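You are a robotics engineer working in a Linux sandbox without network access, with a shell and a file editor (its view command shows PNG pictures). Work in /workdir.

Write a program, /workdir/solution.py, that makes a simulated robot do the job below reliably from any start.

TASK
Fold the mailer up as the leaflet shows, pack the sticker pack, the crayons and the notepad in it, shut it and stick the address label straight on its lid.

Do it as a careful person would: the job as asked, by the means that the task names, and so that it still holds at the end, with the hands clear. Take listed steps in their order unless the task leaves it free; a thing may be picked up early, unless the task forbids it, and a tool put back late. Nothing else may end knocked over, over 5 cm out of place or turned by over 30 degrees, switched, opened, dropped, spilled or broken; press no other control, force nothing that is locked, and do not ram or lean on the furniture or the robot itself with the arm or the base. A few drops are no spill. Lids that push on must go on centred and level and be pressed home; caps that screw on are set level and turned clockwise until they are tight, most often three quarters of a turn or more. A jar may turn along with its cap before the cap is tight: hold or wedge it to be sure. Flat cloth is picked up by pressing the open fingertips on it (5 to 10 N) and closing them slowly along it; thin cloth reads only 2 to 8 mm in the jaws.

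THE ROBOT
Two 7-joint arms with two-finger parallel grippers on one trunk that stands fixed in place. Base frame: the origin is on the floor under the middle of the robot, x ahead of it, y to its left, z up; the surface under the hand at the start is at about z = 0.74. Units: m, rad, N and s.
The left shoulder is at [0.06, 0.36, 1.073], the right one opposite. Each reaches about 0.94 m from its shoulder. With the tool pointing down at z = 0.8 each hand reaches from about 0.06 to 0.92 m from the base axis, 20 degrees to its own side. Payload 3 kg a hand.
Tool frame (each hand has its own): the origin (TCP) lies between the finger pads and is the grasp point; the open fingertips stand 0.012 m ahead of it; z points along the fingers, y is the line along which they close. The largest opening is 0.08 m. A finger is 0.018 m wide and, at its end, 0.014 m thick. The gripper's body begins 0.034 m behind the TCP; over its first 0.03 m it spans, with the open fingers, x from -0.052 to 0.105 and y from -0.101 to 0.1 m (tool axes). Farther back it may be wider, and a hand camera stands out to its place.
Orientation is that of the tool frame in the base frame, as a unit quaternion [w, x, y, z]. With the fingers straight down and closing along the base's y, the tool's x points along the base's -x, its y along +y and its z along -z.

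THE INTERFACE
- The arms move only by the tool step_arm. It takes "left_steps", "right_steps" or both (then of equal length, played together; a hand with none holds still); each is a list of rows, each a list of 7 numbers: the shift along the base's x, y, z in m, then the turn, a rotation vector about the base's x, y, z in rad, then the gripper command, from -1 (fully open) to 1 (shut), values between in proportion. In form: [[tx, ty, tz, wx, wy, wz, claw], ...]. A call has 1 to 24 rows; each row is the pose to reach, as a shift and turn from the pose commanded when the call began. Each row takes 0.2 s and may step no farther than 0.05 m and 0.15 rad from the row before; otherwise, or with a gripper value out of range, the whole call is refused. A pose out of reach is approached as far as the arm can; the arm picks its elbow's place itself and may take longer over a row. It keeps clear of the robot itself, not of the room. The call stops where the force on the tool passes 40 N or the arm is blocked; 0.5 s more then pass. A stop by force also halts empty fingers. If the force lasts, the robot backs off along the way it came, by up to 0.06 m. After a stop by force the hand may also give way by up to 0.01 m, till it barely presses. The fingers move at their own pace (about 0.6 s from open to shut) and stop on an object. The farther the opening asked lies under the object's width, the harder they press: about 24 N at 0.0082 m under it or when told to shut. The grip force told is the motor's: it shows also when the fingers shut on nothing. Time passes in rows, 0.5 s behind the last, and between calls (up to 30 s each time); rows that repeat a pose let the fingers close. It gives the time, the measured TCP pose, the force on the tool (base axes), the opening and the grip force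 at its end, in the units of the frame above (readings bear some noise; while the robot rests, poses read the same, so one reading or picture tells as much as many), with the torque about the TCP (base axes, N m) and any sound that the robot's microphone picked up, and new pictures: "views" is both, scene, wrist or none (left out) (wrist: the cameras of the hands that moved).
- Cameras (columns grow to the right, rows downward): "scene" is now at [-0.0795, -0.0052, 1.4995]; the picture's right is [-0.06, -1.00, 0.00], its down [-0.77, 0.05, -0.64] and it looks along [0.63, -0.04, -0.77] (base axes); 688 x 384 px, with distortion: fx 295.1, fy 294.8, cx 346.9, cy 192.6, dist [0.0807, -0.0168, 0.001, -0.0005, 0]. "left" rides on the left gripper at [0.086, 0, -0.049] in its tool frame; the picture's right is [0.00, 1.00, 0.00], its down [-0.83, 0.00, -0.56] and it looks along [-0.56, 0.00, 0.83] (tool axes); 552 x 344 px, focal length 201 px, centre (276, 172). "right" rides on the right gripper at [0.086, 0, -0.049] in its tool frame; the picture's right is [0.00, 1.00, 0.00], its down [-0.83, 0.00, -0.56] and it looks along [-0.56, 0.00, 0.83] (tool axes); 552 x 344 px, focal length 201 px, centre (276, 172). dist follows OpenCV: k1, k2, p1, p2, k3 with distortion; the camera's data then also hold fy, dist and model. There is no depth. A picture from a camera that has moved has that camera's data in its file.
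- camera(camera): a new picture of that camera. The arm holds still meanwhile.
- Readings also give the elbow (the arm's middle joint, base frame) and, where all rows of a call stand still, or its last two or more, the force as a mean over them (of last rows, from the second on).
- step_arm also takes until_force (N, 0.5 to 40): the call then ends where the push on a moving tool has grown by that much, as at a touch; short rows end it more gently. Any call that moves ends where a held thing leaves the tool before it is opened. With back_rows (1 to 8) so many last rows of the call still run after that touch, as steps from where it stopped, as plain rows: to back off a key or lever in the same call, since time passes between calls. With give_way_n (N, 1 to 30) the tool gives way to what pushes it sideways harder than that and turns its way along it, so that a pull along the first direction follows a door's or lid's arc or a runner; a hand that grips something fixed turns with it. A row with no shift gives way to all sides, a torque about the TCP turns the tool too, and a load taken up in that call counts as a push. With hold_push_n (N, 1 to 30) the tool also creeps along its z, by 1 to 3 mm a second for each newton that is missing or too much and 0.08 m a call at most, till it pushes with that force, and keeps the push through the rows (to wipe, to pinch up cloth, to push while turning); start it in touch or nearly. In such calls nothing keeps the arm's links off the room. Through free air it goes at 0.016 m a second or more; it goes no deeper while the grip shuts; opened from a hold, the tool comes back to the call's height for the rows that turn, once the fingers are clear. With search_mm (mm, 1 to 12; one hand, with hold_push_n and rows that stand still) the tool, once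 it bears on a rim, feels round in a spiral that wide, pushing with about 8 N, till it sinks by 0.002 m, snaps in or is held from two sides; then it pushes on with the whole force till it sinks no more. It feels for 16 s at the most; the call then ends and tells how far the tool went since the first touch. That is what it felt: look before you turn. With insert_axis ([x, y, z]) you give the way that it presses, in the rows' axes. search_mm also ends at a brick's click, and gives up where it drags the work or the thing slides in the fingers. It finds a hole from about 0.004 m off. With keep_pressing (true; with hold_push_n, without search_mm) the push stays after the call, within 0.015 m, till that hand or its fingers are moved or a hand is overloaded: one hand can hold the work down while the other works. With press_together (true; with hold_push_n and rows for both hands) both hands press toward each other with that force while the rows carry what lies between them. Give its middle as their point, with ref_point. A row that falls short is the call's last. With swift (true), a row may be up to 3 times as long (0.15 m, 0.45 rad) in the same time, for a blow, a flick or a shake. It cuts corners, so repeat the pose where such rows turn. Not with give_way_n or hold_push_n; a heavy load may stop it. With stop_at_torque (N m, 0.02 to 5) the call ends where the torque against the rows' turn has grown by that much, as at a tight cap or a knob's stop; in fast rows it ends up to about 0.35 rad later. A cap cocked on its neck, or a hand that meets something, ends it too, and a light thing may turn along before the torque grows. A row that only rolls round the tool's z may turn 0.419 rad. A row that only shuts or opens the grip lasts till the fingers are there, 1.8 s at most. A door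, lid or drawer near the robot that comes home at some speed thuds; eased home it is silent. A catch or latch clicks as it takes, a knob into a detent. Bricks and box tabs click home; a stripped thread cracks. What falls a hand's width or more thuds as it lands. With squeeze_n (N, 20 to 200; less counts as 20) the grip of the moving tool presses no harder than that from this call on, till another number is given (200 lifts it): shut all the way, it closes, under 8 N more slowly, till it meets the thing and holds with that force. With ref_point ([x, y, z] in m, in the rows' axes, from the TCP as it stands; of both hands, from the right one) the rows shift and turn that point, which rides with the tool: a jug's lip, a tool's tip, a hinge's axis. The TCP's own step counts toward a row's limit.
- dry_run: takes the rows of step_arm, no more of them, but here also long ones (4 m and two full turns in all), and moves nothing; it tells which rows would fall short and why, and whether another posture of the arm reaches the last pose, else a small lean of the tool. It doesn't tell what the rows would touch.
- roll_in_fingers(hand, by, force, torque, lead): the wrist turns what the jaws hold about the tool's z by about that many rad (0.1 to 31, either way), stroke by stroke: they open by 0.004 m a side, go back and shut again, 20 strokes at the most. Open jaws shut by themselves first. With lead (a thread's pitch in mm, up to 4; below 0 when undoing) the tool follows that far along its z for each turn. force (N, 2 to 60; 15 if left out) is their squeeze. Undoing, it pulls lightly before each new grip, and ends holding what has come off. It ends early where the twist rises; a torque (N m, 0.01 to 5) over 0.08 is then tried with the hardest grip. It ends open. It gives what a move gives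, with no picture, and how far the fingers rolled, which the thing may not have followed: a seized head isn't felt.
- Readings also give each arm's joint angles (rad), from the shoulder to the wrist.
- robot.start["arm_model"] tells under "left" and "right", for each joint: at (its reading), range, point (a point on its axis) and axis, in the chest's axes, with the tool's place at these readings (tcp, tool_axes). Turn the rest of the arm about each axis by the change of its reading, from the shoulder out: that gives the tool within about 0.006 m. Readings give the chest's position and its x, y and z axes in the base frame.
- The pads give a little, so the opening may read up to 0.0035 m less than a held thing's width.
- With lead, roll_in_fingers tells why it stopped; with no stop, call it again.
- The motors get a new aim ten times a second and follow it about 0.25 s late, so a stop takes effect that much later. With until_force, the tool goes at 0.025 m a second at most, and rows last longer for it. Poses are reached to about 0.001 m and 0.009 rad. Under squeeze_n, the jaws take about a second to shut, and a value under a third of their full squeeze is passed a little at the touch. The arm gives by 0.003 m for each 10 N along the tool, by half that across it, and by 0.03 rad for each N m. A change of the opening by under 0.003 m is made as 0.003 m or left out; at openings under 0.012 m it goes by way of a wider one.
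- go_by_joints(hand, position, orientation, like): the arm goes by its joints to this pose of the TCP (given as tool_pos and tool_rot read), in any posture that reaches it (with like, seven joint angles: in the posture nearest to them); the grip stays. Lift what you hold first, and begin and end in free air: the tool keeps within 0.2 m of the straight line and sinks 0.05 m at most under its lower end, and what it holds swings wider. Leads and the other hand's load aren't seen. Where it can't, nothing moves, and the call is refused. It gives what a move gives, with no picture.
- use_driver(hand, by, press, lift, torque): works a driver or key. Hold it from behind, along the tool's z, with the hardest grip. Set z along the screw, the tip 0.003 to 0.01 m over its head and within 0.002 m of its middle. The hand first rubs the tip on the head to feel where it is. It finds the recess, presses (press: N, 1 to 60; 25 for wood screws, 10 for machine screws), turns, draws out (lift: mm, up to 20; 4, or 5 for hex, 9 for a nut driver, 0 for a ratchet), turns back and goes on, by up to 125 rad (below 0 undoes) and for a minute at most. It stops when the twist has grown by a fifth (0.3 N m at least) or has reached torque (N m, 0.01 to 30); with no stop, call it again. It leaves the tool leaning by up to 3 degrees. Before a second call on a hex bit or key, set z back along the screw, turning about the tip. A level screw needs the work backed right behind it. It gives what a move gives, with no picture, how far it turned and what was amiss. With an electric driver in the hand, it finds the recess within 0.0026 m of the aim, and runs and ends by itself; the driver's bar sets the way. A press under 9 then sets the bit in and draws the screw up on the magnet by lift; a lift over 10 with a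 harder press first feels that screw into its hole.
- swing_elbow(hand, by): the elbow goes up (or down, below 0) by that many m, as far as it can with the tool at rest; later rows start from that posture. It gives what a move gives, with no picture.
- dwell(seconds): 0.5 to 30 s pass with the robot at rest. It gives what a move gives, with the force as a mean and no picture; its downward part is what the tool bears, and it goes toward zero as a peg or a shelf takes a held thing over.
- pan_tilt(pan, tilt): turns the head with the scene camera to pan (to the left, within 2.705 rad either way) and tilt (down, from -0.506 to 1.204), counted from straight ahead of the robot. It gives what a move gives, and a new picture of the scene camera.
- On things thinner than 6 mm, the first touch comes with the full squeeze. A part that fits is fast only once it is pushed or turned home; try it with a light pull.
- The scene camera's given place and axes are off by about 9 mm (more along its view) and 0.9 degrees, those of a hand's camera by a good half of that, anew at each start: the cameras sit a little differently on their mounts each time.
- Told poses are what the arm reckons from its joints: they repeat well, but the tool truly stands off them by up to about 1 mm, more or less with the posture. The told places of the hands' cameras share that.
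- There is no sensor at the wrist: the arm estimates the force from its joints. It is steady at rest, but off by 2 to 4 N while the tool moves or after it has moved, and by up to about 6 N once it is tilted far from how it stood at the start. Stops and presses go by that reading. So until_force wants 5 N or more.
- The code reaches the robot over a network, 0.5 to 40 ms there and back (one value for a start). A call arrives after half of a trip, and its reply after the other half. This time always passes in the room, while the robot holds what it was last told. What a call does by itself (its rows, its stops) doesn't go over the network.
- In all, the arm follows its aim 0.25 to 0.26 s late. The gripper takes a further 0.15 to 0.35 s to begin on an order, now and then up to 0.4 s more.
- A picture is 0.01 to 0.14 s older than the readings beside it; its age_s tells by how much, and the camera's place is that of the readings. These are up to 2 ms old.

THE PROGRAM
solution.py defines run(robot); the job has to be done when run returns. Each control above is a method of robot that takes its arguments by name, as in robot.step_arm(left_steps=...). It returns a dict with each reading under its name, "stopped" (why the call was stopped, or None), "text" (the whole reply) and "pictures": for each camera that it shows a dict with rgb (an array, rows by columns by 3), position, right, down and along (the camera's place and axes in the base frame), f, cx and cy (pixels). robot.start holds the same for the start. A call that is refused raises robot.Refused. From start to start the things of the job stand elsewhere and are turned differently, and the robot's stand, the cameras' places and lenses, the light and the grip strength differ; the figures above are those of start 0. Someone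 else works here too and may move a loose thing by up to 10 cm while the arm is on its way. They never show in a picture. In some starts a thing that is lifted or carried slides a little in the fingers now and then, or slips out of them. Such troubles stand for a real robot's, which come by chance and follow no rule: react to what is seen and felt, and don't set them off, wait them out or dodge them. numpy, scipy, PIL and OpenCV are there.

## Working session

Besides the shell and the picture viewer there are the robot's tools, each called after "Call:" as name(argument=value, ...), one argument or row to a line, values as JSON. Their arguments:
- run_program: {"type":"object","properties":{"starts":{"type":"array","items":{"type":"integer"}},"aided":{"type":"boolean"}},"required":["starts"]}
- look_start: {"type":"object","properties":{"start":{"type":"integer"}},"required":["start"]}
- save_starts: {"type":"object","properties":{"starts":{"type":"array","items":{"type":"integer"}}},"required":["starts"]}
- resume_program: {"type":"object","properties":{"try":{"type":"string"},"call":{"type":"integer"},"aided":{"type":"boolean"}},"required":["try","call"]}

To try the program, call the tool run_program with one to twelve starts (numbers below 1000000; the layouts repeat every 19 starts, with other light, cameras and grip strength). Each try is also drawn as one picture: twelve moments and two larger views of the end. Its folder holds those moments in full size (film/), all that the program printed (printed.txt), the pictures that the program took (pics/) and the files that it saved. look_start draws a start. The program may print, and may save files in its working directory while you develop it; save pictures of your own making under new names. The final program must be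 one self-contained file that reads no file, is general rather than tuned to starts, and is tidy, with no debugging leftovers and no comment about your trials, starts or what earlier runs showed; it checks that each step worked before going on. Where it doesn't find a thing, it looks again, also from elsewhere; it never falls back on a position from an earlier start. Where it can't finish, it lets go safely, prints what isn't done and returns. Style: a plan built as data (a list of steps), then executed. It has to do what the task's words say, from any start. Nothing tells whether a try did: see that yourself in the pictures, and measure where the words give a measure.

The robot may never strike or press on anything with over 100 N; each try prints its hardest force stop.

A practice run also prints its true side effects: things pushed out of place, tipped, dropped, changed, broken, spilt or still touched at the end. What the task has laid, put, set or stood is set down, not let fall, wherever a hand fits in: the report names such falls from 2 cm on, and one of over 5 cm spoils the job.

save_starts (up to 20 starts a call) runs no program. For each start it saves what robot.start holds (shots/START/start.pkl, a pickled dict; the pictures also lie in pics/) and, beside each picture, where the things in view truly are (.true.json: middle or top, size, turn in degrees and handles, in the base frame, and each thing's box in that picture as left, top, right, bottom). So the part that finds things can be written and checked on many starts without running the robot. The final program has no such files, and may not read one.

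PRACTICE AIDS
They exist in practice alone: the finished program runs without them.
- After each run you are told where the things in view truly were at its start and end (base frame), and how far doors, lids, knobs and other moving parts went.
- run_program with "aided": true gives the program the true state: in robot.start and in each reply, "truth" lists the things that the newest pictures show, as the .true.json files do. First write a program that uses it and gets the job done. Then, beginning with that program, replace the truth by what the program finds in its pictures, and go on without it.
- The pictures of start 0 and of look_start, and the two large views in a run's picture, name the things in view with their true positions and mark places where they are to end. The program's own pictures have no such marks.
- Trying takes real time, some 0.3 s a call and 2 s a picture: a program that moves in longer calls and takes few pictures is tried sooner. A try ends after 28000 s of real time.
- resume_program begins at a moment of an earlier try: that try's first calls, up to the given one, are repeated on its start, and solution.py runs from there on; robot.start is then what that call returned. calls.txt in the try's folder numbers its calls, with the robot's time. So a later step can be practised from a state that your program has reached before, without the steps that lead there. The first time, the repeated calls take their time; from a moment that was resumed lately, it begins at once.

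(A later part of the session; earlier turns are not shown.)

```bash
cd /workdir && wc -l src/*.py && cat src/e_job.py
```

```text
  273 src/a_core.py
   95 src/b_model.py
  304 src/c_eyes.py
  321 src/d_bench.py
  504 src/e_job.py
   82 src/f_plan.py
 1579 total


# ---------------------------------------------------------------- the job

SET_TIME = 25.0             # s that a crease is held over-bent, so that it stays folded
LABEL_POSTURE = (-0.7, 0.3, 0.3, 2.6, 1.7, 0.95, -0.7)
LID_TOP = 59.5              # mm above the table
LABEL_DROOP = 46.0          # degrees that the label slopes down from the fingers
LABEL_ASIDE = 17.0          # mm that the leaflet shows the label right of the lid's middle
SHELF_ROOM = [(-302, -60, 222, 288, OVER_TRAY), (-178, -122, 222, 275, LOW)]
LID_ROOM = [(60, 284, 228, 298, OVER_TRAY), (158, 245, 225, 297, LOW), (120, 185, 145, 200, OVER_TRAY),
            (-335, -135, -25, 25, OVER_TRAY), (-225, -155, -105, 105, OVER_TRAY)]
HOLD_ROOM = [(-268, -90, -170, 45, OVER_TRAY), (-236, -180, -90, -35, LOW)]
EARS_ROOM = [(200, 268, -30, 100, LOW), (150, 305, -120, 100, OVER_TRAY), (100, 180, 100, 168, OVER_TRAY), (180, 290, 100, 170, OVER_FEEDER)]
SIDE_ROOM = [(100, 222, -60, 60, LOW), (200, 308, -75, -5, LOW), (200, 348, -78, 0, OVER_TRAY), (180, 240, -165, -78, OVER_TRAY),
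             (40, 330, 60, 195, OVER_FEEDER)]
SHUT_ROOM = [(-300, 300, -85, -30, OVER_TRAY), (-110, 20, 110, 235, OVER_FEEDER), (40, 160, -170, -60, OVER_TRAY)]


class Job(Bench):
    """The steps of the job, and the checks on them."""

    def require(self, bends):
        """Looks at the mailer and makes sure that these creases are bent at least so far."""
        self.locate(*bends)
        self.unsure.clear()
        for name, least in bends.items():
            if self.bends[name] < least:
                raise Trouble(f"the {name} stands at only {self.bends[name]:.0f} degrees")

    # -- the back wall

    def lid_shelf(self, angle, aside=0.0):
        """The pose of the open left hand whose lower finger carries the tuck flap, with the back wall bent by `angle`."""
        at = np.array([58 + aside, 59, -20]) + 205 * turn((1, 0, 0), angle)[:, 1]
        return self.mailer.of("left").pose(at, attitude(BEHIND, 48, OUTWARD), WIDEST, (0, -WIDEST / 2, FINGERTIP))

    def lid_pusher(self, hand, angle, aside=0.0, slack=0.0):
        """The pose of a finger behind the lid, with the back wall bent by `angle`."""
        radius = np.interp(angle, [90, 135], [200, 120])
        axes = attitude(BEHIND, np.interp(angle, [90, 135], [42, 22]), np.interp(angle, [80, 125], [0, 90]))
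        _, along, normal = turn((1, 0, 0), angle).T
        at = np.array([np.interp(angle, [80, 115], [58, 0]) + aside, 59, 1.5]) + radius * along - (1.5 + slack) * normal
        return self.mailer.of(hand).pose(at, axes, point=leading_corner(axes, normal))

    def lid_room(self, places, hand):
        """For each place of the mailer, the mm to spare if that hand is to push the lid up."""
        return np.minimum(self.clearance(places, LID_ROOM, hand), self.from_shoulder(places, OTHER[hand], (260, 0)) - 300)

    def make_room_for_walls(self):
        def crowding(places):
            room = np.max([self.lid_room(places, hand) for hand in HANDS], axis=0)
            return self.cramp(places, "left") ** 2 / 60 - 4 * np.minimum(room, 22)
        self.bring_to_edge(BLANK + SHELF_ROOM, crowding)

    def start_back_wall(self):
        """Tips the blank over the table's edge, gets a finger under the lid and bends it up far enough to reach under later."""
        self.make_room_for_walls()
        arms, shelf = self.arms, self.lid_shelf
        tipper, on_base = (self.mailer.pose(at, attitude(BEHIND)) for at in ((-25, -113, 0), (0, -25, CARD)))
        self.approach({"right": [raised(on_base, 140), raised(tipper, 90)], "left": [raised(shelf(17, 38), 70)]})
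        arms.move({"right": [raised(tipper, 9)], "left": [shelf(17, 38)]})
        arms.go("right", raised(tipper, -4), pace=3, rest=2)
        arms.go("left", shelf(17), pace=12)
        arms.go("right", raised(tipper, 20), pace=5)
        arms.go("right", raised(on_base, 40))
        self.press("right", on_base, 15)
        arms.go("left", *map(shelf, span(17, 60, 8)), pace=20, rest=2)
        self.expect({"back wall": 22})
        arms.go("left", *map(shelf, span(60, 21, 8)), shelf(21, 100), pace=20)
        arms.move({"left": [raised(shelf(21, 100), 90)], "right": [raised(on_base, 120)]})

    def raise_back_wall(self):
        arms, rest = self.arms, max(self.bends["back wall"], 20)
        hand = max(("right", "left"), key=lambda hand: min(self.lid_room(self.place(), hand)[0], 20))
        helper, pusher = OTHER[hand], partial(self.lid_pusher, hand)
        lean = 20 * (helper == "right")     # upright so near its shoulder, that wrist would be in the lid's way
        holder = self.mailer.of(helper).pose((188, 0, CARD), attitude(OUTWARD, lean, OUTWARD), 70, (9 * (lean > 0), 0, FINGERTIP))
        self.approach({helper: [raised(holder, 120)]})
        self.press(helper, holder, 16)
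        beside = pusher(rest, 47, 24)
        arms.go(hand, raised(beside, 110), beside)
        arms.go(hand, pusher(rest, 0, 24), pace=12)
        self.expect({"base": 0, "back wall": 84, "lid": 9})
        arms.go(hand, *map(pusher, span(rest, 154, 6)), pace=20)
        arms.wait(SET_TIME)
        arms.go(hand, *map(pusher, span(154, 82, 6)), pace=25)
        arms.move({hand: [pusher(82, 120)], helper: [raised(holder, 110)]})

    # -- the front wall

    def wall_pusher(self, angle, slack=0.0):
        """The pose of a left finger under the front wall, bent by `angle`."""
        along, normal = (np.array([0, -np.cos(a), np.sin(a)]) for a in np.radians([angle, angle + 90]))
        axes = attitude(AHEAD, np.interp(angle, [0, 20], [30, 43]), BEHIND)
        at = np.array([35, -58, 1.5]) - (1.5 + slack) * normal
        at += 58 * along + 10 * axes[:, 2] if angle < 45 else 46 * along
        return self.mailer.of("left").pose(at, axes, point=leading_corner(axes, normal))

    def raise_front_wall(self):
        self.make_room_for_walls()
        arms, pusher = self.arms, self.wall_pusher
        holder = self.mailer.pose((25, 15, CARD), attitude(BEHIND, 42, AHEAD), point=(-9, 0, FINGERTIP))
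        under = pusher(-1, 2)
        before = shifted(under, -12 * self.mailer.axes[:, 1])
        self.approach({"left": [raised(before, 70)], "right": [raised(holder, 100)]})
        arms.move({"left": [before, under], "right": [raised(holder, 30)]})
        self.press("right", holder, 16)
        self.expect({"front wall": 80})
        arms.go("left", *map(pusher, span(0, 128, 10)), pace=12)
        arms.go("left", pusher(140), pace=TOUCH, may_stop=True)     # here the ears meet the side flaps
        arms.wait(SET_TIME)
        arms.go("left", *[pusher(angle, 2) for angle in span(130, 70, 10)], pace=20)
        clear = {"left": raised(pusher(70, 10), 90), "right": raised(holder, 130)}
        arms.move({hand: [pose, self.aside(hand, pose, 70, 20)] for hand, pose in clear.items()})

    # -- the ears

    def front_ear_pusher(self, hand, angle, slack=0.0):
        """The pose of a finger behind the front ear, bent by `angle`."""
        axes, normal = attitude(np.interp(angle, [40, 100], [-55, -75]), 8, -30), heading(angle + 90)
        at = (94.8, -59, 36) + np.interp(angle, [0, 60], [50, 42]) * heading(angle) - (CARD / 2 + slack) * normal
        return self.mailer.of(hand).pose(at, axes, point=leading_corner(axes, normal))

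    def back_ear_pusher(self, hand, angle, slack=0.0):
        """The pose of a hand astride the back ear, bent by `angle`; it keeps in front of the lid."""
        camera, toward, gap = (np.interp(angle, [10, 40, 55, 70, 125, 150], values) for values in
                               ([12, -3, -35, -62, -85, -88], [12, 0, -18, -38, -45, -55], [70, 48, 34, 30, 30, 4]))
        axes, normal = attitude(camera, np.interp(angle, [110, 150], [30, 24]), toward), heading(-angle - 90)
        hinge = (94.8, np.interp(angle, [60, 130], [60, 65]), np.interp(angle, [12, 40], [32, 28]))      # the back wall gives way
        at = hinge + np.interp(angle, [30, 85, 128], [46, 33, 47]) * heading(-angle) - (CARD / 2 + slack) * normal
        return self.mailer.of(hand).pose(at, axes, gap, (leading_corner(axes, normal)[0], -gap / 2, FINGERTIP))

    def fold_ears(self, hand):
        self.take_hold(OTHER[hand], lean=35)
        self.carry(self.way_to_work(EARS_ROOM, hand, FLAPS + BOX + HOLD_ROOM))
        for name, action in ((hand + " back ear", self.fold_back_ear), (hand + " front ear", self.fold_front_ear)):
            if self.bends.get(name, 0) < 70:
                self.expect({name: 84})
                action(hand)

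    def fold_back_ear(self, hand):
        arms, pusher = self.arms, self.back_ear_pusher
        astride = pusher(hand, 0, 12 + 58 / np.tan(np.radians(np.clip(self.bends["back wall"], 68, 90))))
        above = raised(astride, 62)
        arms.go(hand, self.aside(hand, above, 40), above, astride)
        arms.go(hand, *[pusher(hand, angle) for angle in span(0, 163, 12)], pace=12, rest=3, may_stop=True)
        clear = pusher(hand, 78, 10)
        arms.go(hand, *[pusher(hand, angle, 3) for angle in span(163, 85, 15)], clear, drawn_back(clear, 50), pace=20)
        arms.go(hand, shifted(arms.aim[hand], self.mailer.of(hand).axes @ (70, -20, 60)))
        self.park()

    def fold_front_ear(self, hand):
        arms, pusher = self.arms, self.front_ear_pusher
        arms.go(hand, raised(pusher(hand, 0, 14), 70), pusher(hand, 0, 14))
        arms.go(hand, *[pusher(hand, angle) for angle in span(0, 150, 15)], pace=12, rest=3)
        clear = pusher(hand, 68, 15)
        arms.go(hand, *[pusher(hand, angle, 3) for angle in span(150, 75, 15)], clear, raised(clear, 50), pace=20)

    # -- the sides

    def side_shelf(self, hand, tip, lean=42.0, gap=WIDEST, along=-42.0):
        """The pose of an open hand, leaning outward, with the outer finger's tip at `tip` (X, height)."""
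        return self.mailer.of(hand).pose((tip[0], along, tip[1]), attitude(BEHIND, lean, OUTWARD), gap, (0, -gap / 2, FINGERTIP))

    def side_pusher(self, hand, angle):
        """The pose of the outer finger just above the outer wall, bent by `angle`."""
        tip = (98.3, 0) + 58 * heading(angle)[:2] + 27 * heading(angle + 36)[:2]
        return self.side_shelf(hand, tip, *(np.interp(angle, [25, 85], v) for v in ([42, 22], [WIDEST, 55], [-30, -5])))

    def roller(self, hand, pad, height, gap):
        """The pose with the inner finger's pad at X = `pad` and its tip at that height."""
        return self.mailer.of(hand).pose((pad, -6, height), attitude(BEHIND), gap, (0, gap / 2, FINGERTIP))

    def fold_side(self, hand):
        first = self.bends.get(OTHER[hand] + " outer wall", 0) < 45
        self.take_hold(OTHER[hand], lean=35 if first else 0)
        self.carry(self.way_to_work(SIDE_ROOM, hand, BOX + (FLAPS[:1] + HOLD_ROOM if first else SIDE_ROOM[:1])))
        if self.bends.get(hand + " outer wall", 0) < 25:
            self.raise_side(hand)
        if self.bends["back wall"] < 83:
            self.square_back_wall(hand)
        self.roll_side(hand)

    def raise_side(self, hand):
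        """Tips the mailer to get a finger under the side flap, and bends the outer wall up."""
        arms, helper = self.arms, OTHER[hand]
        aside = self.side_shelf(hand, (232, 14))
        arms.go(hand, raised(aside, 60))
        arms.move({hand: [aside], helper: [self.wall_grip(helper, lift=40)]}, pace=12, rest=1)
        arms.go(hand, self.side_shelf(hand, (206, 14)), pace=8)
        arms.move({helper: [self.wall_grip(helper, lift=-3)], hand: [self.side_shelf(hand, (197, 27))]}, pace=8)
        self.expect({hand + " outer wall": 40})
        arms.go(hand, *[self.side_pusher(hand, angle) for angle in span(12, 75, 8)], pace=10, rest=1)
        arms.go(hand, *[self.side_pusher(hand, angle) for angle in span(75, 28, 8)], pace=20)

    def square_back_wall(self, hand):
        """Pushes the lid from behind, so that the back wall stands as upright as its crease allows."""
        arms = self.arms
        def behind(angle, out):
            at = (out, 59 + 195 * np.cos(np.radians(angle)), 195)
            return self.mailer.of(hand).pose(at, attitude(BEHIND, 42, OUTWARD), point=(9, 14, FINGERTIP))
        back = min(68, self.bends["back wall"] - 4)
        arms.go(hand, opened(raised(arms.aim[hand], 50), 40), behind(95, 165), behind(back, 150), behind(back, 55))
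        arms.go(hand, behind(103, 55), pace=12, rest=2)
        arms.go(hand, behind(80, 55), pace=12)
        arms.go(hand, behind(80, 165))
        self.bends["back wall"] = 86

    def roll_side(self, hand):
        """Rolls the inner wall over the ears, clamps it to the outer wall and presses it till its two tabs click into their slots."""
        arms, clicks = self.arms, self.arms.clicks
        def roller(*stations, **options):
            arms.go(hand, *[self.roller(hand, *station) for station in stations], **options)
        rolling = (102, 79, 65), (84, 68, 65), (72, 58, 65), (62, 46, 65), (60, 28, 65), (62, 20, 65)
        if self.bends.get(hand + " inner wall", 0) < 20:
            roller((215, 150, 30), (210, 68, 30))
            roller((165, 78, 30), (125, 84, 30), *rolling, pace=7)
        else:       # a side that has sprung back hangs over the ears, so its outer wall has to stand up first
            shelf = partial(self.side_shelf, hand, along=-6)
            arms.go(hand, self.roller(hand, 215, 150, 30), shelf((165, 110), 25, 70), shelf((165, 42), 25, 70))
            arms.go(hand, shelf((130, 42), 25, 70), shelf((105, 45), 25, 70), shelf((105, 45), 12, 55), pace=6, swing=0.07)
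            roller((57, 43, 48), (60, 28, 46), (62, 20, 44), pace=6, swing=0.07)
        self.expect(side_bends(hand, SPRUNG))
        roller((74, 20, 28), (86, 21, 18), pace=2)
        for height in (12, 11, 10, 9):
            roller((95, 22, 0), pace=2, rest=3, may_stop=True)
            if arms.opening(hand) < 3 * CARD + 1.5:
                roller((95, height, 0), pace=2, rest=3, may_stop=True, squeeze_n=20)
                roller((95, 19, 0), pace=4, squeeze_n=200)
            roller((86, 21, 18), rest=2)
            if arms.clicks >= clicks + 2:
                roller((86, 9, 18), pace=2, rest=2, may_stop=True)
                roller((80, 24, 30), (80, 90, 30))
                break
        else:
            roller(*reversed(rolling), pace=12)
            if not self.attempt:
                raise Trouble("the tabs have not both clicked in")
        self.bends.update({hand + " front ear": 90, hand + " back ear": 90, **side_bends(hand, LATCHED)})
        roller((200, 140, 60))

    # -- packing

    def make_room_to_pack(self):
        """Stands the box where the arm passes its open lid on the way to the tray."""
        def crowding(places):
            items = np.array([item.origin[:2] for item in self.items.values()]) - places[:, None, :2]
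            left = -(items * np.stack([np.cos(np.radians(places[:, 2:])), np.sin(np.radians(places[:, 2:]))], -1)).sum(-1)
            return 1500 * np.maximum(0.28 - left.min(1), 0)
        self.take_hold("left", lean=0)
        self.carry(self.way_to_work([(-160, 160, -35, 35, OVER_TRAY)], "right", BOX, ["left"], crowding))
        self.let_go()

    @staticmethod
    def item_grip(frame, at, gap):
        return frame.pose(at, attitude(BEHIND, 10, BEHIND), gap)

    def pick_item(self, name):
        arms, item = self.arms, ITEMS[name]
        width = item.size[0]
        self.seek_item(name, self.look("left", "scene"))
        for _ in range(3):
            top = Frame(self.items[name].origin, wrap(self.items[name].yaw + 115, 180) - 115)
            arms.go("left", self.item_grip(top, (0, 0, 110), width + 14), rest=1)
            self.seek_item(name, self.look("left"))
            if np.linalg.norm(top.local(self.items[name].origin)) < 20:
                break
        top = Frame(self.items[name].origin, top.yaw + wrap(self.items[name].yaw - top.yaw, 180))
        arms.go("left", self.item_grip(top, (0, 0, 25), width + 14))
        arms.go("left", self.item_grip(top, (0, 0, -8), width + 14), pace=10)
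        if abs(arms.grip("left", width - 10) - width) > 5:
            raise Trouble(f"the {name} is not between the fingers")
        self.loads["left"] = name, arms.aim["left"]
        arms.go("left", raised(arms.aim["left"], 30), pace=15)

    def pack(self, name, x, floor):
        """Lays an item into the box at that X, on what is `floor` mm high there."""
        arms, (width, _, height) = self.arms, ITEMS[name].size
        if "left" not in self.loads:
            self.pick_item(name)
        def at(*point, gap=width - 10):
            return self.item_grip(self.mailer, point, gap)
        self.approach({"left": [at(-260, -50, 45), at(-165, -50, 45)]})
        arms.go("left", at(-160, -50, 82), at(x, -30, 82), at(x, -4, 78))
        arms.go("left", at(x, 0, 62), at(x, 2, floor + height - 7.5), pace=8)
        if abs(arms.opening("left") - width) > 5:
            raise Trouble(f"the {name} has slipped out of the fingers")
        arms.grip("left", width + 8)
        del self.loads["left"]
        arms.go("left", at(x, -5, 70, gap=width + 8), at(x, -45, 110, gap=width + 8))

    def require_packed(self, name):
        for view in self.look("left"):
            pixels = item_pixels(view, ITEMS[name])
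            if len(pixels) < 100 or (np.abs(self.mailer.local(view.at_height(pixels.mean(0), TABLE + 0.025))[:2]) > (75, 45)).any():
                raise Trouble(f"the {name} is not seen in the box")
        self.arms.go("left", self.item_grip(self.mailer, (-260, -50, 120), WIDEST))
        self.locate()

    # -- shutting

    def make_room_to_shut(self):
        if self.clearance(self.place(), SHUT_ROOM) < 12 or any(self.cramp(self.place(), hand) > 20 for hand in HANDS):
            self.take_hold("left", lean=0)
            self.carry(self.way_to_work(SHUT_ROOM, "right", BOX))
            self.let_go()
            self.locate()

    def on_panel(self, name, point, bends):
        """Where a point of the flat blank lies in the formed box with these further bends."""
        axes, shift = fold({"back wall": 90, **bends})[name]
        return axes @ np.array(point, float) + shift

    def flap_grip(self, hand, lid, flap=0.0, gap=0.0):
        """The pose of a hand that pinches the tuck flap, with the lid and the flap bent so far."""
        at = self.on_panel("tuck flap", (40, 258, CARD / 2), {"lid": lid, "tuck flap": flap})
        return self.mailer.of(hand).pose(at, attitude(OUTWARD, lid + flap, BEHIND), gap)

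    def hold_lid(self, hand):
        """Pinches the tuck flap and leans on it: the box is too light to stay where it is by itself."""
        arms, astride = self.arms, self.flap_grip(hand, self.bends["lid"], self.bends.get("tuck flap", 0), 50)
        self.approach({hand: [raised(arms.aim[hand], 70), drawn_back(astride, 50)]})
        arms.go(hand, astride, pace=20)
        if not 1.0 < arms.grip(hand, 0) < 8.0:
            raise Trouble("the tuck flap is not between the fingers")
        arms.go(hand, raised(arms.aim[hand], -2.5))

    def wing_pusher(self, hand, angle, slack=0.0):
        """The pose of an open hand whose inner finger is behind a lid wing, bent by `angle`."""
        axes = attitude(BEHIND, 30, np.interp(angle, [0, 100], [-10, -38]))
        at = self.on_panel("right lid wing", (125, 192, -slack), {"lid": self.bends["lid"], "right lid wing": angle})
        return self.mailer.of(hand).pose(at, axes, WIDEST, (leading_corner(axes, heading(-angle - 90))[0], WIDEST / 2 + 14, FINGERTIP))

    def fold_wing(self, hand):
        arms, helper, pusher = self.arms, OTHER[hand], partial(self.wing_pusher, hand)
        self.hold_lid(helper)
        behind = pusher(min(self.bends.get(hand + " lid wing", 0), 60), 14)
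        arms.go(hand, self.aside(hand, behind, 60, 40), self.aside(hand, behind, 30), behind)
        self.expect({hand + " lid wing": 89})
        arms.go(hand, *map(pusher, span(0, 171, 12)), pace=10, rest=3)
        clear = pusher(76, 12)
        arms.go(hand, *[pusher(angle, 3) for angle in span(171, 85, 15)], clear, self.aside(hand, clear, 60, 30), pace=20)
        arms.go(helper, raised(arms.aim[helper], 2.5))
        arms.grip(helper, 40)
        arms.go(helper, raised(arms.aim[helper], 45), raised(self.parked(helper), 70))

    def flap_cage(self, flap, lid=-14.0):
        """The pose of the open left hand with the tuck flap's edge in the corner between its palm and its front finger."""
        at = self.on_panel("tuck flap", (45, 283, CARD / 2), {"lid": lid, "tuck flap": flap})
        return self.mailer.of("left").pose(at, attitude(OUTWARD, np.interp(flap, [12, 100, 125], [-14, 8, 23]), BEHIND), 66, (0, 31, PALM))

    def crease_flap(self, peak=112):
        """Starts the tuck flap's bend in a pinch and then pushes it end on: a push across it would only shut the lid."""
        arms, lid, flap = self.arms, self.bends["lid"], self.bends.get("tuck flap", 0)
        if flap < 20:
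            self.hold_lid("left")
            self.expect({"lid": 0, "tuck flap": 20})
            arms.go("left", *[self.flap_grip("left", lid - share * (lid + 14), 38 * share) for share in span(0, 1, 0.2)], pace=8)
            arms.grip("left", 66)
            flap = 12
        else:
            around = opened(self.flap_cage(flap, lid + 4), WIDEST)
            arms.go("left", raised(arms.aim["left"], 90), raised(around, 80), raised(around, 10))
        self.expect({"lid": 0, "tuck flap": 58})
        arms.go("left", raised(self.flap_cage(flap), 8), pace=10)
        arms.go("left", *map(self.flap_cage, span(flap, peak, 12)), pace=5, rest=2)
        arms.go("left", *map(self.flap_cage, span(peak, peak/2, 15)), pace=15)

    def lid_clamp(self, lid, radius, tilt, gap=61.0):
        """The pose of the left hand, tilted against the lid, whose rear fingertip lies on it `radius` mm from its hinge."""
        at = self.on_panel("lid", (45, 117.1 + radius, 0), {"lid": lid})
        return self.mailer.of("left").pose(at, attitude(OUTWARD, lid - tilt, BEHIND), gap, (0, -gap / 2, FINGERTIP))

    def clamp_lid(self, lid):
        """Closes the left hand in till the lid lies on its rear finger and the bent tuck flap on its front one."""
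        arms, clamp = self.arms, partial(self.lid_clamp, lid)
        arms.go("left", clamp(86, 54, WIDEST), pace=10, rest=1)
        arms.go("left", clamp(76, 50, WIDEST), clamp(62, 45, WIDEST), clamp(52, 46, WIDEST), pace=3, swing=0.05)
        arms.go("left", clamp(58, 43), pace=3, rest=2)
        if arms.grip_force("left") > 9:
            arms.grip("left", WIDEST)
            raise Trouble("the tuck flap is jammed between the fingers")

    def clamp_upright_lid(self):
        """Bends the tuck flap and clamps the lid, while the right hand holds the box down by its front wall."""
        arms = self.arms
        holder = self.mailer.pose((78, -59, 60), attitude(BEHIND, 12, BEHIND))
        beside = self.mailer.pose((190, -70, 130), attitude(BEHIND))
        self.approach({"right": [beside]})
        arms.go("right", drawn_back(holder, 35))
        self.press("right", holder, 16)
        self.crease_flap()
        self.clamp_lid(8)
        arms.go("right", drawn_back(holder, 35), beside, self.parked("right"))

    def shut_lid(self):
        """One finger lowers the lid while the other keeps the tuck flap bent till it is behind the front wall."""
        arms, clamp, lid = self.arms, self.lid_clamp, self.bends["lid"]
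        if lid < 25:
            lid = 8
            self.clamp_upright_lid()
        elif lid < 70:
            lid = min(lid + 10, 56)
            self.approach({"left": [drawn_back(clamp(lid, 86, 54, WIDEST), 70)]})
            self.clamp_lid(lid)
        else:
            self.approach({"left": [drawn_back(clamp(72, 56, 62, WIDEST), 70)]})
        self.expect(SHUT)
        if lid < 70:
            arms.go("left", *[clamp(angle, 58, 43) for angle in span(lid, 56, 8)], pace=8, swing=0.07)
            arms.go("left", clamp(65, 54, 53), clamp(72, 55, 62), pace=4, swing=0.05)
        arms.go("left", clamp(72, 56, 62, WIDEST), pace=15, rest=2)
        arms.go("left", clamp(82, 56, 72, WIDEST), clamp(94, 56, 84, WIDEST), pace=3, rest=5)
        arms.go("left", drawn_back(arms.aim["left"], 70), pace=15)

    # -- the label

    @staticmethod
    def label_grip(frame, at, gap=0.0):
        """The pose of the right hand with its pads sloping down toward the label's far end and their foremost corner at `at`."""
        axes = turn(turn((1, 0, 0), -40) @ UP, 50) @ attitude(INWARD, 50, BEHIND)
        return frame.pose(at, axes, gap, (-9, 0, FINGERTIP))

    def peel_label(self):
        arms = self.arms
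        arms.go("right", self.label.pose((0, -20, 130), attitude(BEHIND), 40), rest=2)
        self.seek_label(self.look("right"))
        grip = partial(self.label_grip, self.label)
        arms.go("right", self.label.pose((40, -70, 150), attitude(BEHIND), 40))
        arms.take_posture("right", LABEL_POSTURE, grip((0, -70, 90)))
        arms.go("right", grip((0, -70, 3), 40))
        arms.go("right", grip((0, -28, 3), 40), pace=8)
        arms.go("right", grip((0, -28, 3)), rest=4)
        self.loads["right"] = "label", arms.aim["right"]
        arms.go("right", *[grip((0, y, z)) for y, z in ((-24, 15), (-18, 35), (-5, 60), (-5, 100))], pace=4)

    def sight_label(self, plane, lookouts, start=-np.inf):
        """Finds the label in that plane over the lid with the left hand's camera."""
        for pose in lookouts:
            self.arms.go("left", pose, rest=2)
            found = find_label(self.look("left")[0], plane, 75, 45, start)
            if found:
                return found
        return None

    def straightened(self, pose, plane):
        """The right hand's pose, changed so that the label that it holds comes to lie as the frame `plane`."""
        lookouts = [self.mailer.of("left").pose((x, y, 200), attitude(INWARD, 34, OUTWARD), WIDEST) for x, y in ((85, 65), (100, 85))]
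        found = self.sight_label(plane, lookouts, -10)
        if not found and not self.attempt:
            raise Trouble("the label is not seen in the fingers")
        x, y, angle = found or (0, 0, 0)
        slip = np.array([x, y, 0]) - np.clip([x, y, 0], -7, 7)      # less than that may be the camera's error
        rotation = turn(plane.axes[:, 2], -angle)
        return Pose(plane.origin + rotation @ (pose.place - plane.world(slip)), rotation @ pose.axes, pose.gap)

    def stick_label(self):
        """Lays the label on the lid from its far end on and holds it down while the fingers leave it."""
        arms = self.arms
        if "right" not in self.loads or find_label(self.look("right")[0], self.label, 75, 135):
            self.peel_label()
        def corner(slope):
            return np.array([LABEL_ASIDE, 44, LID_TOP]) - 71 * turn((1, 0, 0), -slope)[:, 1]
        def laying(slope, gap=0.0):
            way = corner(slope) - shown + gap / 2 * turn((1, 0, 0), -40) @ UP
            return opened(shifted(held, self.mailer.axes @ way), gap)
        shown = corner(LABEL_DROOP) + 20 * UP
        held = self.label_grip(self.mailer, shown)
        self.approach({"right": [self.aside("right", held, 90, 50)]}, pace=25)
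        arms.go("right", held, pace=20)
        plane = Frame(self.mailer.world(shown + 32 * turn((1, 0, 0), -LABEL_DROOP)[:, 1]), self.mailer.yaw)
        held = self.straightened(held, plane.sloped(LABEL_DROOP))
        holder = self.mailer.of("left").pose((17 - LABEL_ASIDE, 26, LID_TOP), attitude(OUTWARD, 27, OUTWARD), point=(9, 0, FINGERTIP))
        arms.go("left", self.aside("left", arms.aim["left"], 70), self.aside("left", holder, 90, 90))
        arms.go("right", held, *map(laying, span(LABEL_DROOP, 12, 7)), pace=3)
        arms.go("left", raised(holder, 30))
        self.press("left", holder, 12)
        arms.go("right", laying(12, 7), laying(12, 14), rest=3)
        del self.loads["right"]
        away = shifted(arms.aim["right"], self.mailer.axes @ (10, -40, 0))
        arms.go("right", away, pace=4)
        arms.move({"right": [self.aside("right", away, 120, 120)], "left": [raised(holder, 40)]})
        self.retire({"right": self.parked("right")})

    def smooth_label(self):
        """Dabs the whole label down, from its middle to its ends; a stroke would drag the light box along."""
        for gap in (0, 28, 56):
            for x in (0, -20, 20):
                dab = self.mailer.of("left").pose((x - LABEL_ASIDE, 0, LID_TOP - gap / 40), attitude(OUTWARD), gap)
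                self.arms.go("left", raised(dab, 14), rest=1)
                self.press("left", dab, 12)
                self.arms.go("left", raised(dab, 14))
        self.arms.go("left", raised(dab, 90))

    def require_label(self):
        lid = Frame(self.mailer.world((LABEL_ASIDE, 0, LID_TOP)), self.mailer.yaw)
        found = self.sight_label(lid, [lid.of("left").pose((x, 0, 130), attitude(OUTWARD), WIDEST) for x in (10, 50, 90)])
        self.require({"tuck flap": 80, "lid": 84})
        if not found:
            raise Trouble("the label is not seen on the lid")
        if abs(wrap(lid.yaw + found[2] - self.mailer.yaw)) > 6:
            raise Trouble("the label is not straight")
```

```bash
cd /workdir && cat src/f_plan.py && cat probe.py && cat build.sh && cat harness.py
```

```text
    # -- troubles

    def back_off(self):
        """Takes the hands clear of everything, with whatever they still carry, and looks at the mailer afresh."""
        arms = self.arms
        self.forget_lost_items()
        for hand in self.free_hands():
            if arms.tip(hand)[2] < TABLE + 0.23:
                if hand not in self.loads and arms.aim[hand].gap < 30:
                    arms.grip(hand, 30, may_stop=True)
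                arms.go(hand, drawn_back(arms.aim[hand], 90), pace=20, may_stop=True)
        if self.holder:
            self.let_go()
        self.park()
        if self.room:
            self.locate(*self.unsure)

    def put_down(self):
        """Sets what the hands carry back where they took it."""
        for hand, (_, pose) in self.loads.items():
            self.arms.go(hand, raised(pose, 80), raised(pose, 1), pace=20, may_stop=True)
            self.arms.grip(hand, pose.gap + 24)
            self.arms.go(hand, drawn_back(self.arms.aim[hand], 80))


# ---------------------------------------------------------------- the plan

Step = namedtuple("Step", "what action check")
TRIES = 3


def call(method, *arguments):
    return lambda job: method(job, *arguments)


PLAN = [
    Step("find the things on the table", Job.survey, None),
    Step("lift the lid off the table", Job.start_back_wall, call(Job.require, {"back wall": 14})),
    Step("fold up the front wall", Job.raise_front_wall, call(Job.require, {"front wall": 66})),
    Step("fold up the back wall", Job.raise_back_wall, call(Job.require, {"back wall": 74})),
    *[Step(f"fold in the {hand} ears", call(Job.fold_ears, hand), call(Job.require, {hand + " back ear": 66, hand + " front ear": 66}))
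      for hand in ("right", "left")],
    *[Step(f"roll the {hand} side over the ears", call(Job.fold_side, hand), call(Job.require, {hand + " outer wall": 78}))
      for hand in ("left", "right")],
    Step("stand the box clear of the tray", Job.make_room_to_pack, Job.locate),
    *[Step(f"pack the {name}", call(Job.pack, name, x, floor), call(Job.require_packed, name))
      for name, x, floor in (("sticker pack", 40, CARD), ("crayons", -40, CARD), ("notepad", 40, CARD + 17))],
    Step("stand the box clear for shutting", Job.make_room_to_shut, None),
    *[Step(f"fold in the {hand} wing", call(Job.fold_wing, hand), call(Job.require, {hand + " lid wing": 70})) for hand in HANDS],
    Step("shut the lid", Job.shut_lid, call(Job.require, {"tuck flap": 80, "lid": 84})),
    Step("stick the label on the lid", Job.stick_label, None),
    Step("press the label down", Job.smooth_label, Job.require_label),
]


def execute(job, plan):
    """Runs the steps in order, each with its check, and gives those that are left undone."""
    for number, step in enumerate(plan):
        for job.attempt in range(TRIES):
            try:
                if job.attempt:
                    job.back_off()
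                step.action(job)
                if step.check:
                    step.check(job)
                break
            except (Trouble, job.robot.Refused) as trouble:
                print(f"{step.what}: {trouble}")
        else:
            return plan[number:]
    return []


def run(robot):
    job = Job(robot)
    undone = execute(job, PLAN)
    for ending in (job.back_off, job.put_down) if undone else ():
        try:
            ending()
        except (Trouble, robot.Refused) as trouble:
            print(f"letting go: {trouble}")
    print("Not done: " + "; ".join(step.what for step in undone) if undone else "The mailer is packed, shut and labelled.")

def edge_log(self,tag):
    self.look("left"); T=self.fresh
    try:
        m=T['mailer']; F=Frame([*m['centre'][:2],.74],m['yaw']); L,TF=T['mailer lid']['now'],T['mailer tuck flap']['now']
        p=F.local(T['mailer lid']['pivot']); bw=np.degrees(np.arctan2(p[2]-1.5,p[1]-59))
        ax,sh=fold({'back wall':bw,'lid':L,'tuck flap':TF})['tuck flap']; P=self.arms.measured('left'); g=P.gap
        e,h=[(F.world(ax@np.array([-45,y,1.5])+sh)-P.place)@P.axes*1000 for y in (283,231.7)]
        s=np.sign(e[1]-h[1])
        self.log(f"   {tag} o{g:.1f} g{self.arms.grip_force('left'):.0f} bw{bw:.0f} L{L:.0f} TF{TF:.0f} hinge {s*h[1]+g/2:.0f},{12-h[2]:.0f} edge {s*e[1]+g/2:.0f},{12-e[2]:.0f} th {np.degrees(np.arctan2(abs(e[1]-h[1]),h[2]-e[2])):.0f} M{_f(self.mailer.local(m['centre']))}")
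    except KeyError as k: self.log('   ',tag,'no',k)


FACE=[(86,56,80),(78,64,80),(66,62,80),(62,59,78),(58,56,76),(58,51,68),(58,46,61)]
PATHS=[(108,FACE),(126,FACE)]
def probe(self):
        arms = self.arms; peak,path=PATHS[min(self.attempt,1)]
        holder = self.mailer.pose((78, -59, 60), attitude(BEHIND, 12, BEHIND))
        beside = self.mailer.pose((190, -70, 130), attitude(BEHIND))
        self.approach({"right": [beside]})
        arms.go("right", drawn_back(holder, 35))
        self.press("right", holder, 16)
        self.crease_flap(peak); edge_log(self,'creased')
        for k,st in enumerate(path):
            arms.go("left", self.lid_clamp(8,*st), pace=3 if k else 10, swing=0.05 if k else .13, rest=1); edge_log(self,st)
        if self.attempt<1:
            arms.grip("left", WIDEST); raise Trouble('probe')
        arms.go("right", drawn_back(holder, 35), beside, self.parked("right"))
        clamp=self.lid_clamp
        self.expect(SHUT)
        arms.go("left", *[clamp(angle, 58, 46) for angle in span(8, 56, 8)], pace=8, swing=0.07); edge_log(self,56)
        arms.go("left", clamp(65, 54, 53), pace=4, swing=0.05); edge_log(self,65)
        arms.go("left", clamp(72, 55, 62), pace=4, swing=0.05); edge_log(self,72)
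        arms.go("left", clamp(72, 56, 62, WIDEST), pace=15, rest=2); edge_log(self,72)
        arms.go("left", clamp(82, 56, 72, WIDEST), clamp(94, 56, 84, WIDEST), pace=3, rest=5)
        arms.go("left", drawn_back(arms.aim["left"], 70), pace=15)
        arms.wait(30)
#!/bin/bash
# build.sh                      -> final program
# build.sh 'python args' [state.pkl] -> practice build: practise(robot, args)
cd /workdir; cat src/[a-f]_*.py > solution.py
if [ -n "$1" ]; then
  python3 - "$1" "$2" <<'PY'
import sys,re,base64
src=open('solution.py').read()
h=open('harness.py').read()
# let the plan's steps dispatch to the logging subclass
src=src.replace("return lambda job: method(job, *arguments)","return lambda job: getattr(job, method.__name__)(*arguments)").replace(", Job.locate)",", call(Job.locate))")
st=repr(base64.b64encode(open(sys.argv[2],'rb').read()).decode()) if sys.argv[2] else 'None'
extra=open('probe.py').read() if 'plan=' in sys.argv[1] else ''
open('solution.py','w').write(src+h+extra+f"\nSTATE={st}\ndef run(robot):\n    practise(robot,state=STATE,{sys.argv[1]})\n")
if sys.argv[2]:
    import pickle,zlib; print('resume at call',pickle.loads(zlib.decompress(open(sys.argv[2],'rb').read()))['n'])
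PY
fi
python3 -m py_compile solution.py && wc -l solution.py


# ================================================================ PRACTICE HARNESS
import pickle, zlib, base64, time, traceback
_f=lambda v:','.join(f'{x:.0f}' for x in v)
_ab=lambda n:''.join(w[0] for w in n.split()).upper()+('n' if 'inner' in n else '')
class Counting:
    def __init__(s,robot,job,n): s._r=robot; s.n=n; s._job=job; s.start=robot.start; s.Refused=robot.Refused
    def __getattr__(s,k):
        f=getattr(s._r,k)
        def g(**a):
            try: r=f(**a)
            except s._r.Refused as e: s._job.log('REFUSED',k,str(e)[:300]); raise
            s.n+=1; s._job.logcall(k,a,r); return r
        return g
class Logged(Job):
    soft=True; watch={}; stepno=0; busy=False
    KEEP=('gains','unsure','mounts','bends','edge','items','label','mailer','holder','lean','loads')
    def __init__(s,robot,state=None):
        s.logf=open('log.txt','w'); s.fullf=open('full.txt','w'); s.T={}; s.fresh={}; s.t=0
        st=pickle.loads(zlib.decompress(base64.b64decode(state))) if state else None
        c=Counting(robot,s,st['n'] if st else 0)
        if st: c.start={**st['start'],**{k:v for k,v in robot.start.items()}}
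        Job.__init__(s,c)
        if st:
            un=lambda v:Frame(*v[1:]) if isinstance(v,tuple) and len(v) and isinstance(v[0],str) and v[0]=='F' else Pose(*v[1:]) if isinstance(v,tuple) and len(v) and isinstance(v[0],str) and v[0]=='P' else {k:un(x) for k,x in v.items()} if isinstance(v,dict) else tuple(map(un,v)) if isinstance(v,tuple) else v
            for k,v in st['job'].items(): setattr(s,k,un(v))
            s.arms.aim=un(st['aim']); s.room=Room.__new__(Room); s.room.gaps=[g.astype(float) for g in st['gaps']]
    def dump(s,name):
        pk=lambda v:('F',v.origin.tolist(),v.yaw,v.side) if isinstance(v,Frame) else ('P',*v) if isinstance(v,Pose) else {k:pk(x) for k,x in v.items()} if isinstance(v,dict) else tuple(map(pk,v)) if isinstance(v,tuple) else v
        if s.room: open(name,'wb').write(zlib.compress(pickle.dumps(dict(n=s.robot.n,job={k:pk(getattr(s,k)) for k in s.KEEP if hasattr(s,k)},aim=pk(s.arms.aim),gaps=[np.clip(g,-120,120).astype(np.int8) for g in s.room.gaps],start={k:v for k,v in s.robot.start.items() if k not in('pictures','truth')}))))
    def log(s,*a): print(*a,file=s.logf,flush=True); print(*a,file=s.fullf,flush=True)
    def state(s,r):
        m=s.mailer; o=[]
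        for h in HANDS:
            ax=Rotation.from_quat(np.roll(r[h+'_tool_rot'],-1)).as_matrix()
            o.append(f"{h[0]} {_f(m.local(np.array(r[h+'_tool_pos'])+ax[:,2]*.012))} F {_f(np.array(r[h+'_wrist_force'])@m.axes)} o{1000*r[h+'_opening']:.1f}"+(f" g{r[h+'_grip_force']:.0f}" if r[h+'_grip_force']>2 else ''))
        return ' | '.join(o)
    def logcall(s,k,a,r):
        T=r.get('truth') or []
        if isinstance(T,dict): T=T.get('things',T)
        if k=='camera':
            for t in T: s.T[t['name']]=s.fresh[t['name']]=t
        if k in('camera','dry_run') or 'left_tool_pos' not in r: return
        s.t=r['time']; t=r.get('text','')
        extra=[l for l in t.split('\n') if l.strip() and not l.startswith(('time','left_','right_','chest','head pan','stopped','stops so far')) and 'joints allow' not in l and 'icture' not in l]
        if k in('swing_elbow','go_by_joints','pan_tilt'): extra=[]
        fr=sys._getframe(2); names=[]
        while fr and len(names)<2:
            if 'Job' in fr.f_code.co_qualname or 'Bench' in fr.f_code.co_qualname: names.append(f'{fr.f_code.co_name}:{fr.f_lineno}')
            fr=fr.f_back
        line=f"{s.robot.n} t={s.t:.0f} {'' if k=='step_arm' else k+' '}{names[0] if names else ''} {s.state(r)} {(r.get('stopped') or '')[:90]} {' '.join(extra)[:160]}"
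        big=max(np.linalg.norm(r[h+'_wrist_force']) for h in HANDS)>30
        if extra or r.get('stopped') or big: s.log(line)
        else: print(line,file=s.fullf,flush=True)
        print('      q',*[np.round(r[h+'_joint angles'],1) for h in HANDS],file=s.fullf)
        if k=='step_arm' and not s.busy and (cams:=next((s.watch[w] for w in (s.stepno,*[n.split(':')[0] for n in names]) if w in s.watch),None)):
            s.busy=True; s.fresh={}
            for c in cams: s.robot.camera(camera=c)
            print('      #',s.robot.n,s.truth(),file=s.fullf,flush=True); s.busy=False
    def truth(s):
        o=[]; F=s.mailer
        if 'mailer' in s.fresh:
            m=s.fresh['mailer']; F=Frame([*m['centre'][:2],.74],m['yaw']); o.append(f"M[{_f(s.mailer.local(m['centre']))} y{wrap(m['yaw']-s.mailer.yaw):.1f} t{m['tilt']}]")
        if 'mailer back wall' not in s.fresh:
            for n in ('mailer lid','mailer left back ear','mailer right back ear'):
                if n in s.fresh and 'pivot' in s.fresh[n]:
                    p=F.local(s.fresh[n]['pivot']); o.append(f"bw~{np.degrees(np.arctan2(p[2]-1.5,p[1]-59)):.0f}"); break
        for n,t in sorted(s.fresh.items()):
            if 'now' in t and abs(t['now'])>2 and not (s.stepno>8 and abs(t['now']-90)<4 and 'lid' not in n and 'tuck' not in n): o.append(f"{_ab(n[7:])}={t['now']:.0f}")
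            elif n in (*ITEMS,'address label') and 'centre' in t and (np.abs(F.local(t['centre'])[:2])<(130,100)).all(): o.append(f"{n[:4]}[{_f(F.local(t['centre']))} y{wrap(t.get('yaw',0)-F.yaw,180):.0f} t{t.get('tilt')}]")
        return ' '.join(o)
    def look(s,*c): s.fresh={}; return Job.look(s,*c)
    def _match(s,*a):
        r=Job._match(s,*a); s.shares.append(round(float(r[2]),2)); return r
    def locate(s,*g):
        s.shares=[]
        try: Job.locate(s,*g)
        except Trouble as e:
            s.log('  LOCATE FAILED',e,s.shares,s.truth())
            if not(s.soft and 'mailer' in s.fresh and 'clearly' in str(e)): raise
            m=s.fresh['mailer']; s.mailer=Frame([*m['centre'][:2],.74],m['yaw']); s.bends.update({n[7:]:t['now'] for n,t in s.fresh.items() if 'now' in t})
        s.log(f"  #{s.robot.n} t={s.t:.0f} at {s.mailer.origin[0]:.3f},{s.mailer.origin[1]:.3f},{wrap(s.mailer.yaw+90):.0f} {s.shares}",' '.join(f'{_ab(n)}:{s.bends[n]:.0f}' for n in dict.fromkeys([*g,'back wall','lid','base']) if s.bends.get(n)),'||',s.truth())
    def require(s,names):
        try: Job.require(s,names)
        except Trouble as e:
            tr=[s.fresh.get('mailer '+n,{}).get('now') for n in names]
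            if not(s.soft and 'only' in str(e) and all(v is not None and v>=least for v,least in zip(tr,names.values()))): raise
            s.log('  FALSE ALARM',e); s.bends.update(zip(names,tr))
    def require_packed(s,name):
        try: Job.require_packed(s,name)
        except Trouble as e:
            t=s.fresh.get(name)
            if not(s.soft and 'in the box' in str(e) and t and (np.abs(s.mailer.local(t['centre'])[:2])<(75,45)).all()): raise
            s.log('  FALSE ALARM',e); s.arms.go("left", s.item_grip(s.mailer, (-260, -50, 120), WIDEST)); s.locate()
    def seek_item(s,name,views=()):
        Job.seek_item(s,name,views); t=s.T.get(name)
        if t and s.stepno: s.log(f"  {name} err {_f(s.items[name].local(t['centre']))} y{wrap(t['yaw']-90-s.items[name].yaw,180):.0f}")
    def sight_label(s,plane,*a):
        r=Job.sight_label(s,plane,*a); t=s.T.get('address label')
        s.log('  sight',None if r is None else np.round(r,1),f"true {np.round(plane.local(t['centre']),1)} y{wrap(t['yaw']-s.mailer.yaw,180):.1f} t{t.get('tilt')}" if t else ''); return r
    def seek_label(s,views=()):
        Job.seek_label(s,views); t=s.T.get('address label')
        if t: s.log(f"  label err {np.round(s.label.local(t['centre']),1)} y{wrap(t['yaw']-s.label.yaw,180):.1f}")
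import sys
def practise(robot,first=0,last=99,state=None,watch={},soft=True,tries=2,plan=None):
    global TRIES
    TRIES=tries; job=Logged(robot,state); job.watch=watch; job.soft=soft
    def marked(k,step):
        def action(j):
            j.stepno=k; j.log(f'== {k} {step.what} (call {j.robot.n}, t={j.t:.0f}{", AGAIN" if j.attempt else ""})')
            if not j.attempt: j.dump(f'state{k:02d}.pkl')
            guard(step.action,j)
        def guard(f,j):
            try: f(j)
            except Trouble as e: j.log('  TROUBLE',e); raise
        def check(j):
            if step.check:
                j.dump(f'state{k:02d}c.pkl'); guard(step.check,j)
        return step._replace(action=action,check=check)
    try: undone=execute(job,[marked(k,p) for k,p in enumerate(plan or PLAN)][first:last+1])
    except Exception: job.log(traceback.format_exc()); raise
    job.log('END',f'call {job.robot.n} t={job.t:.0f}',[u.what for u in undone][:1]); job.dump('stateEND.pkl')
    return job
```

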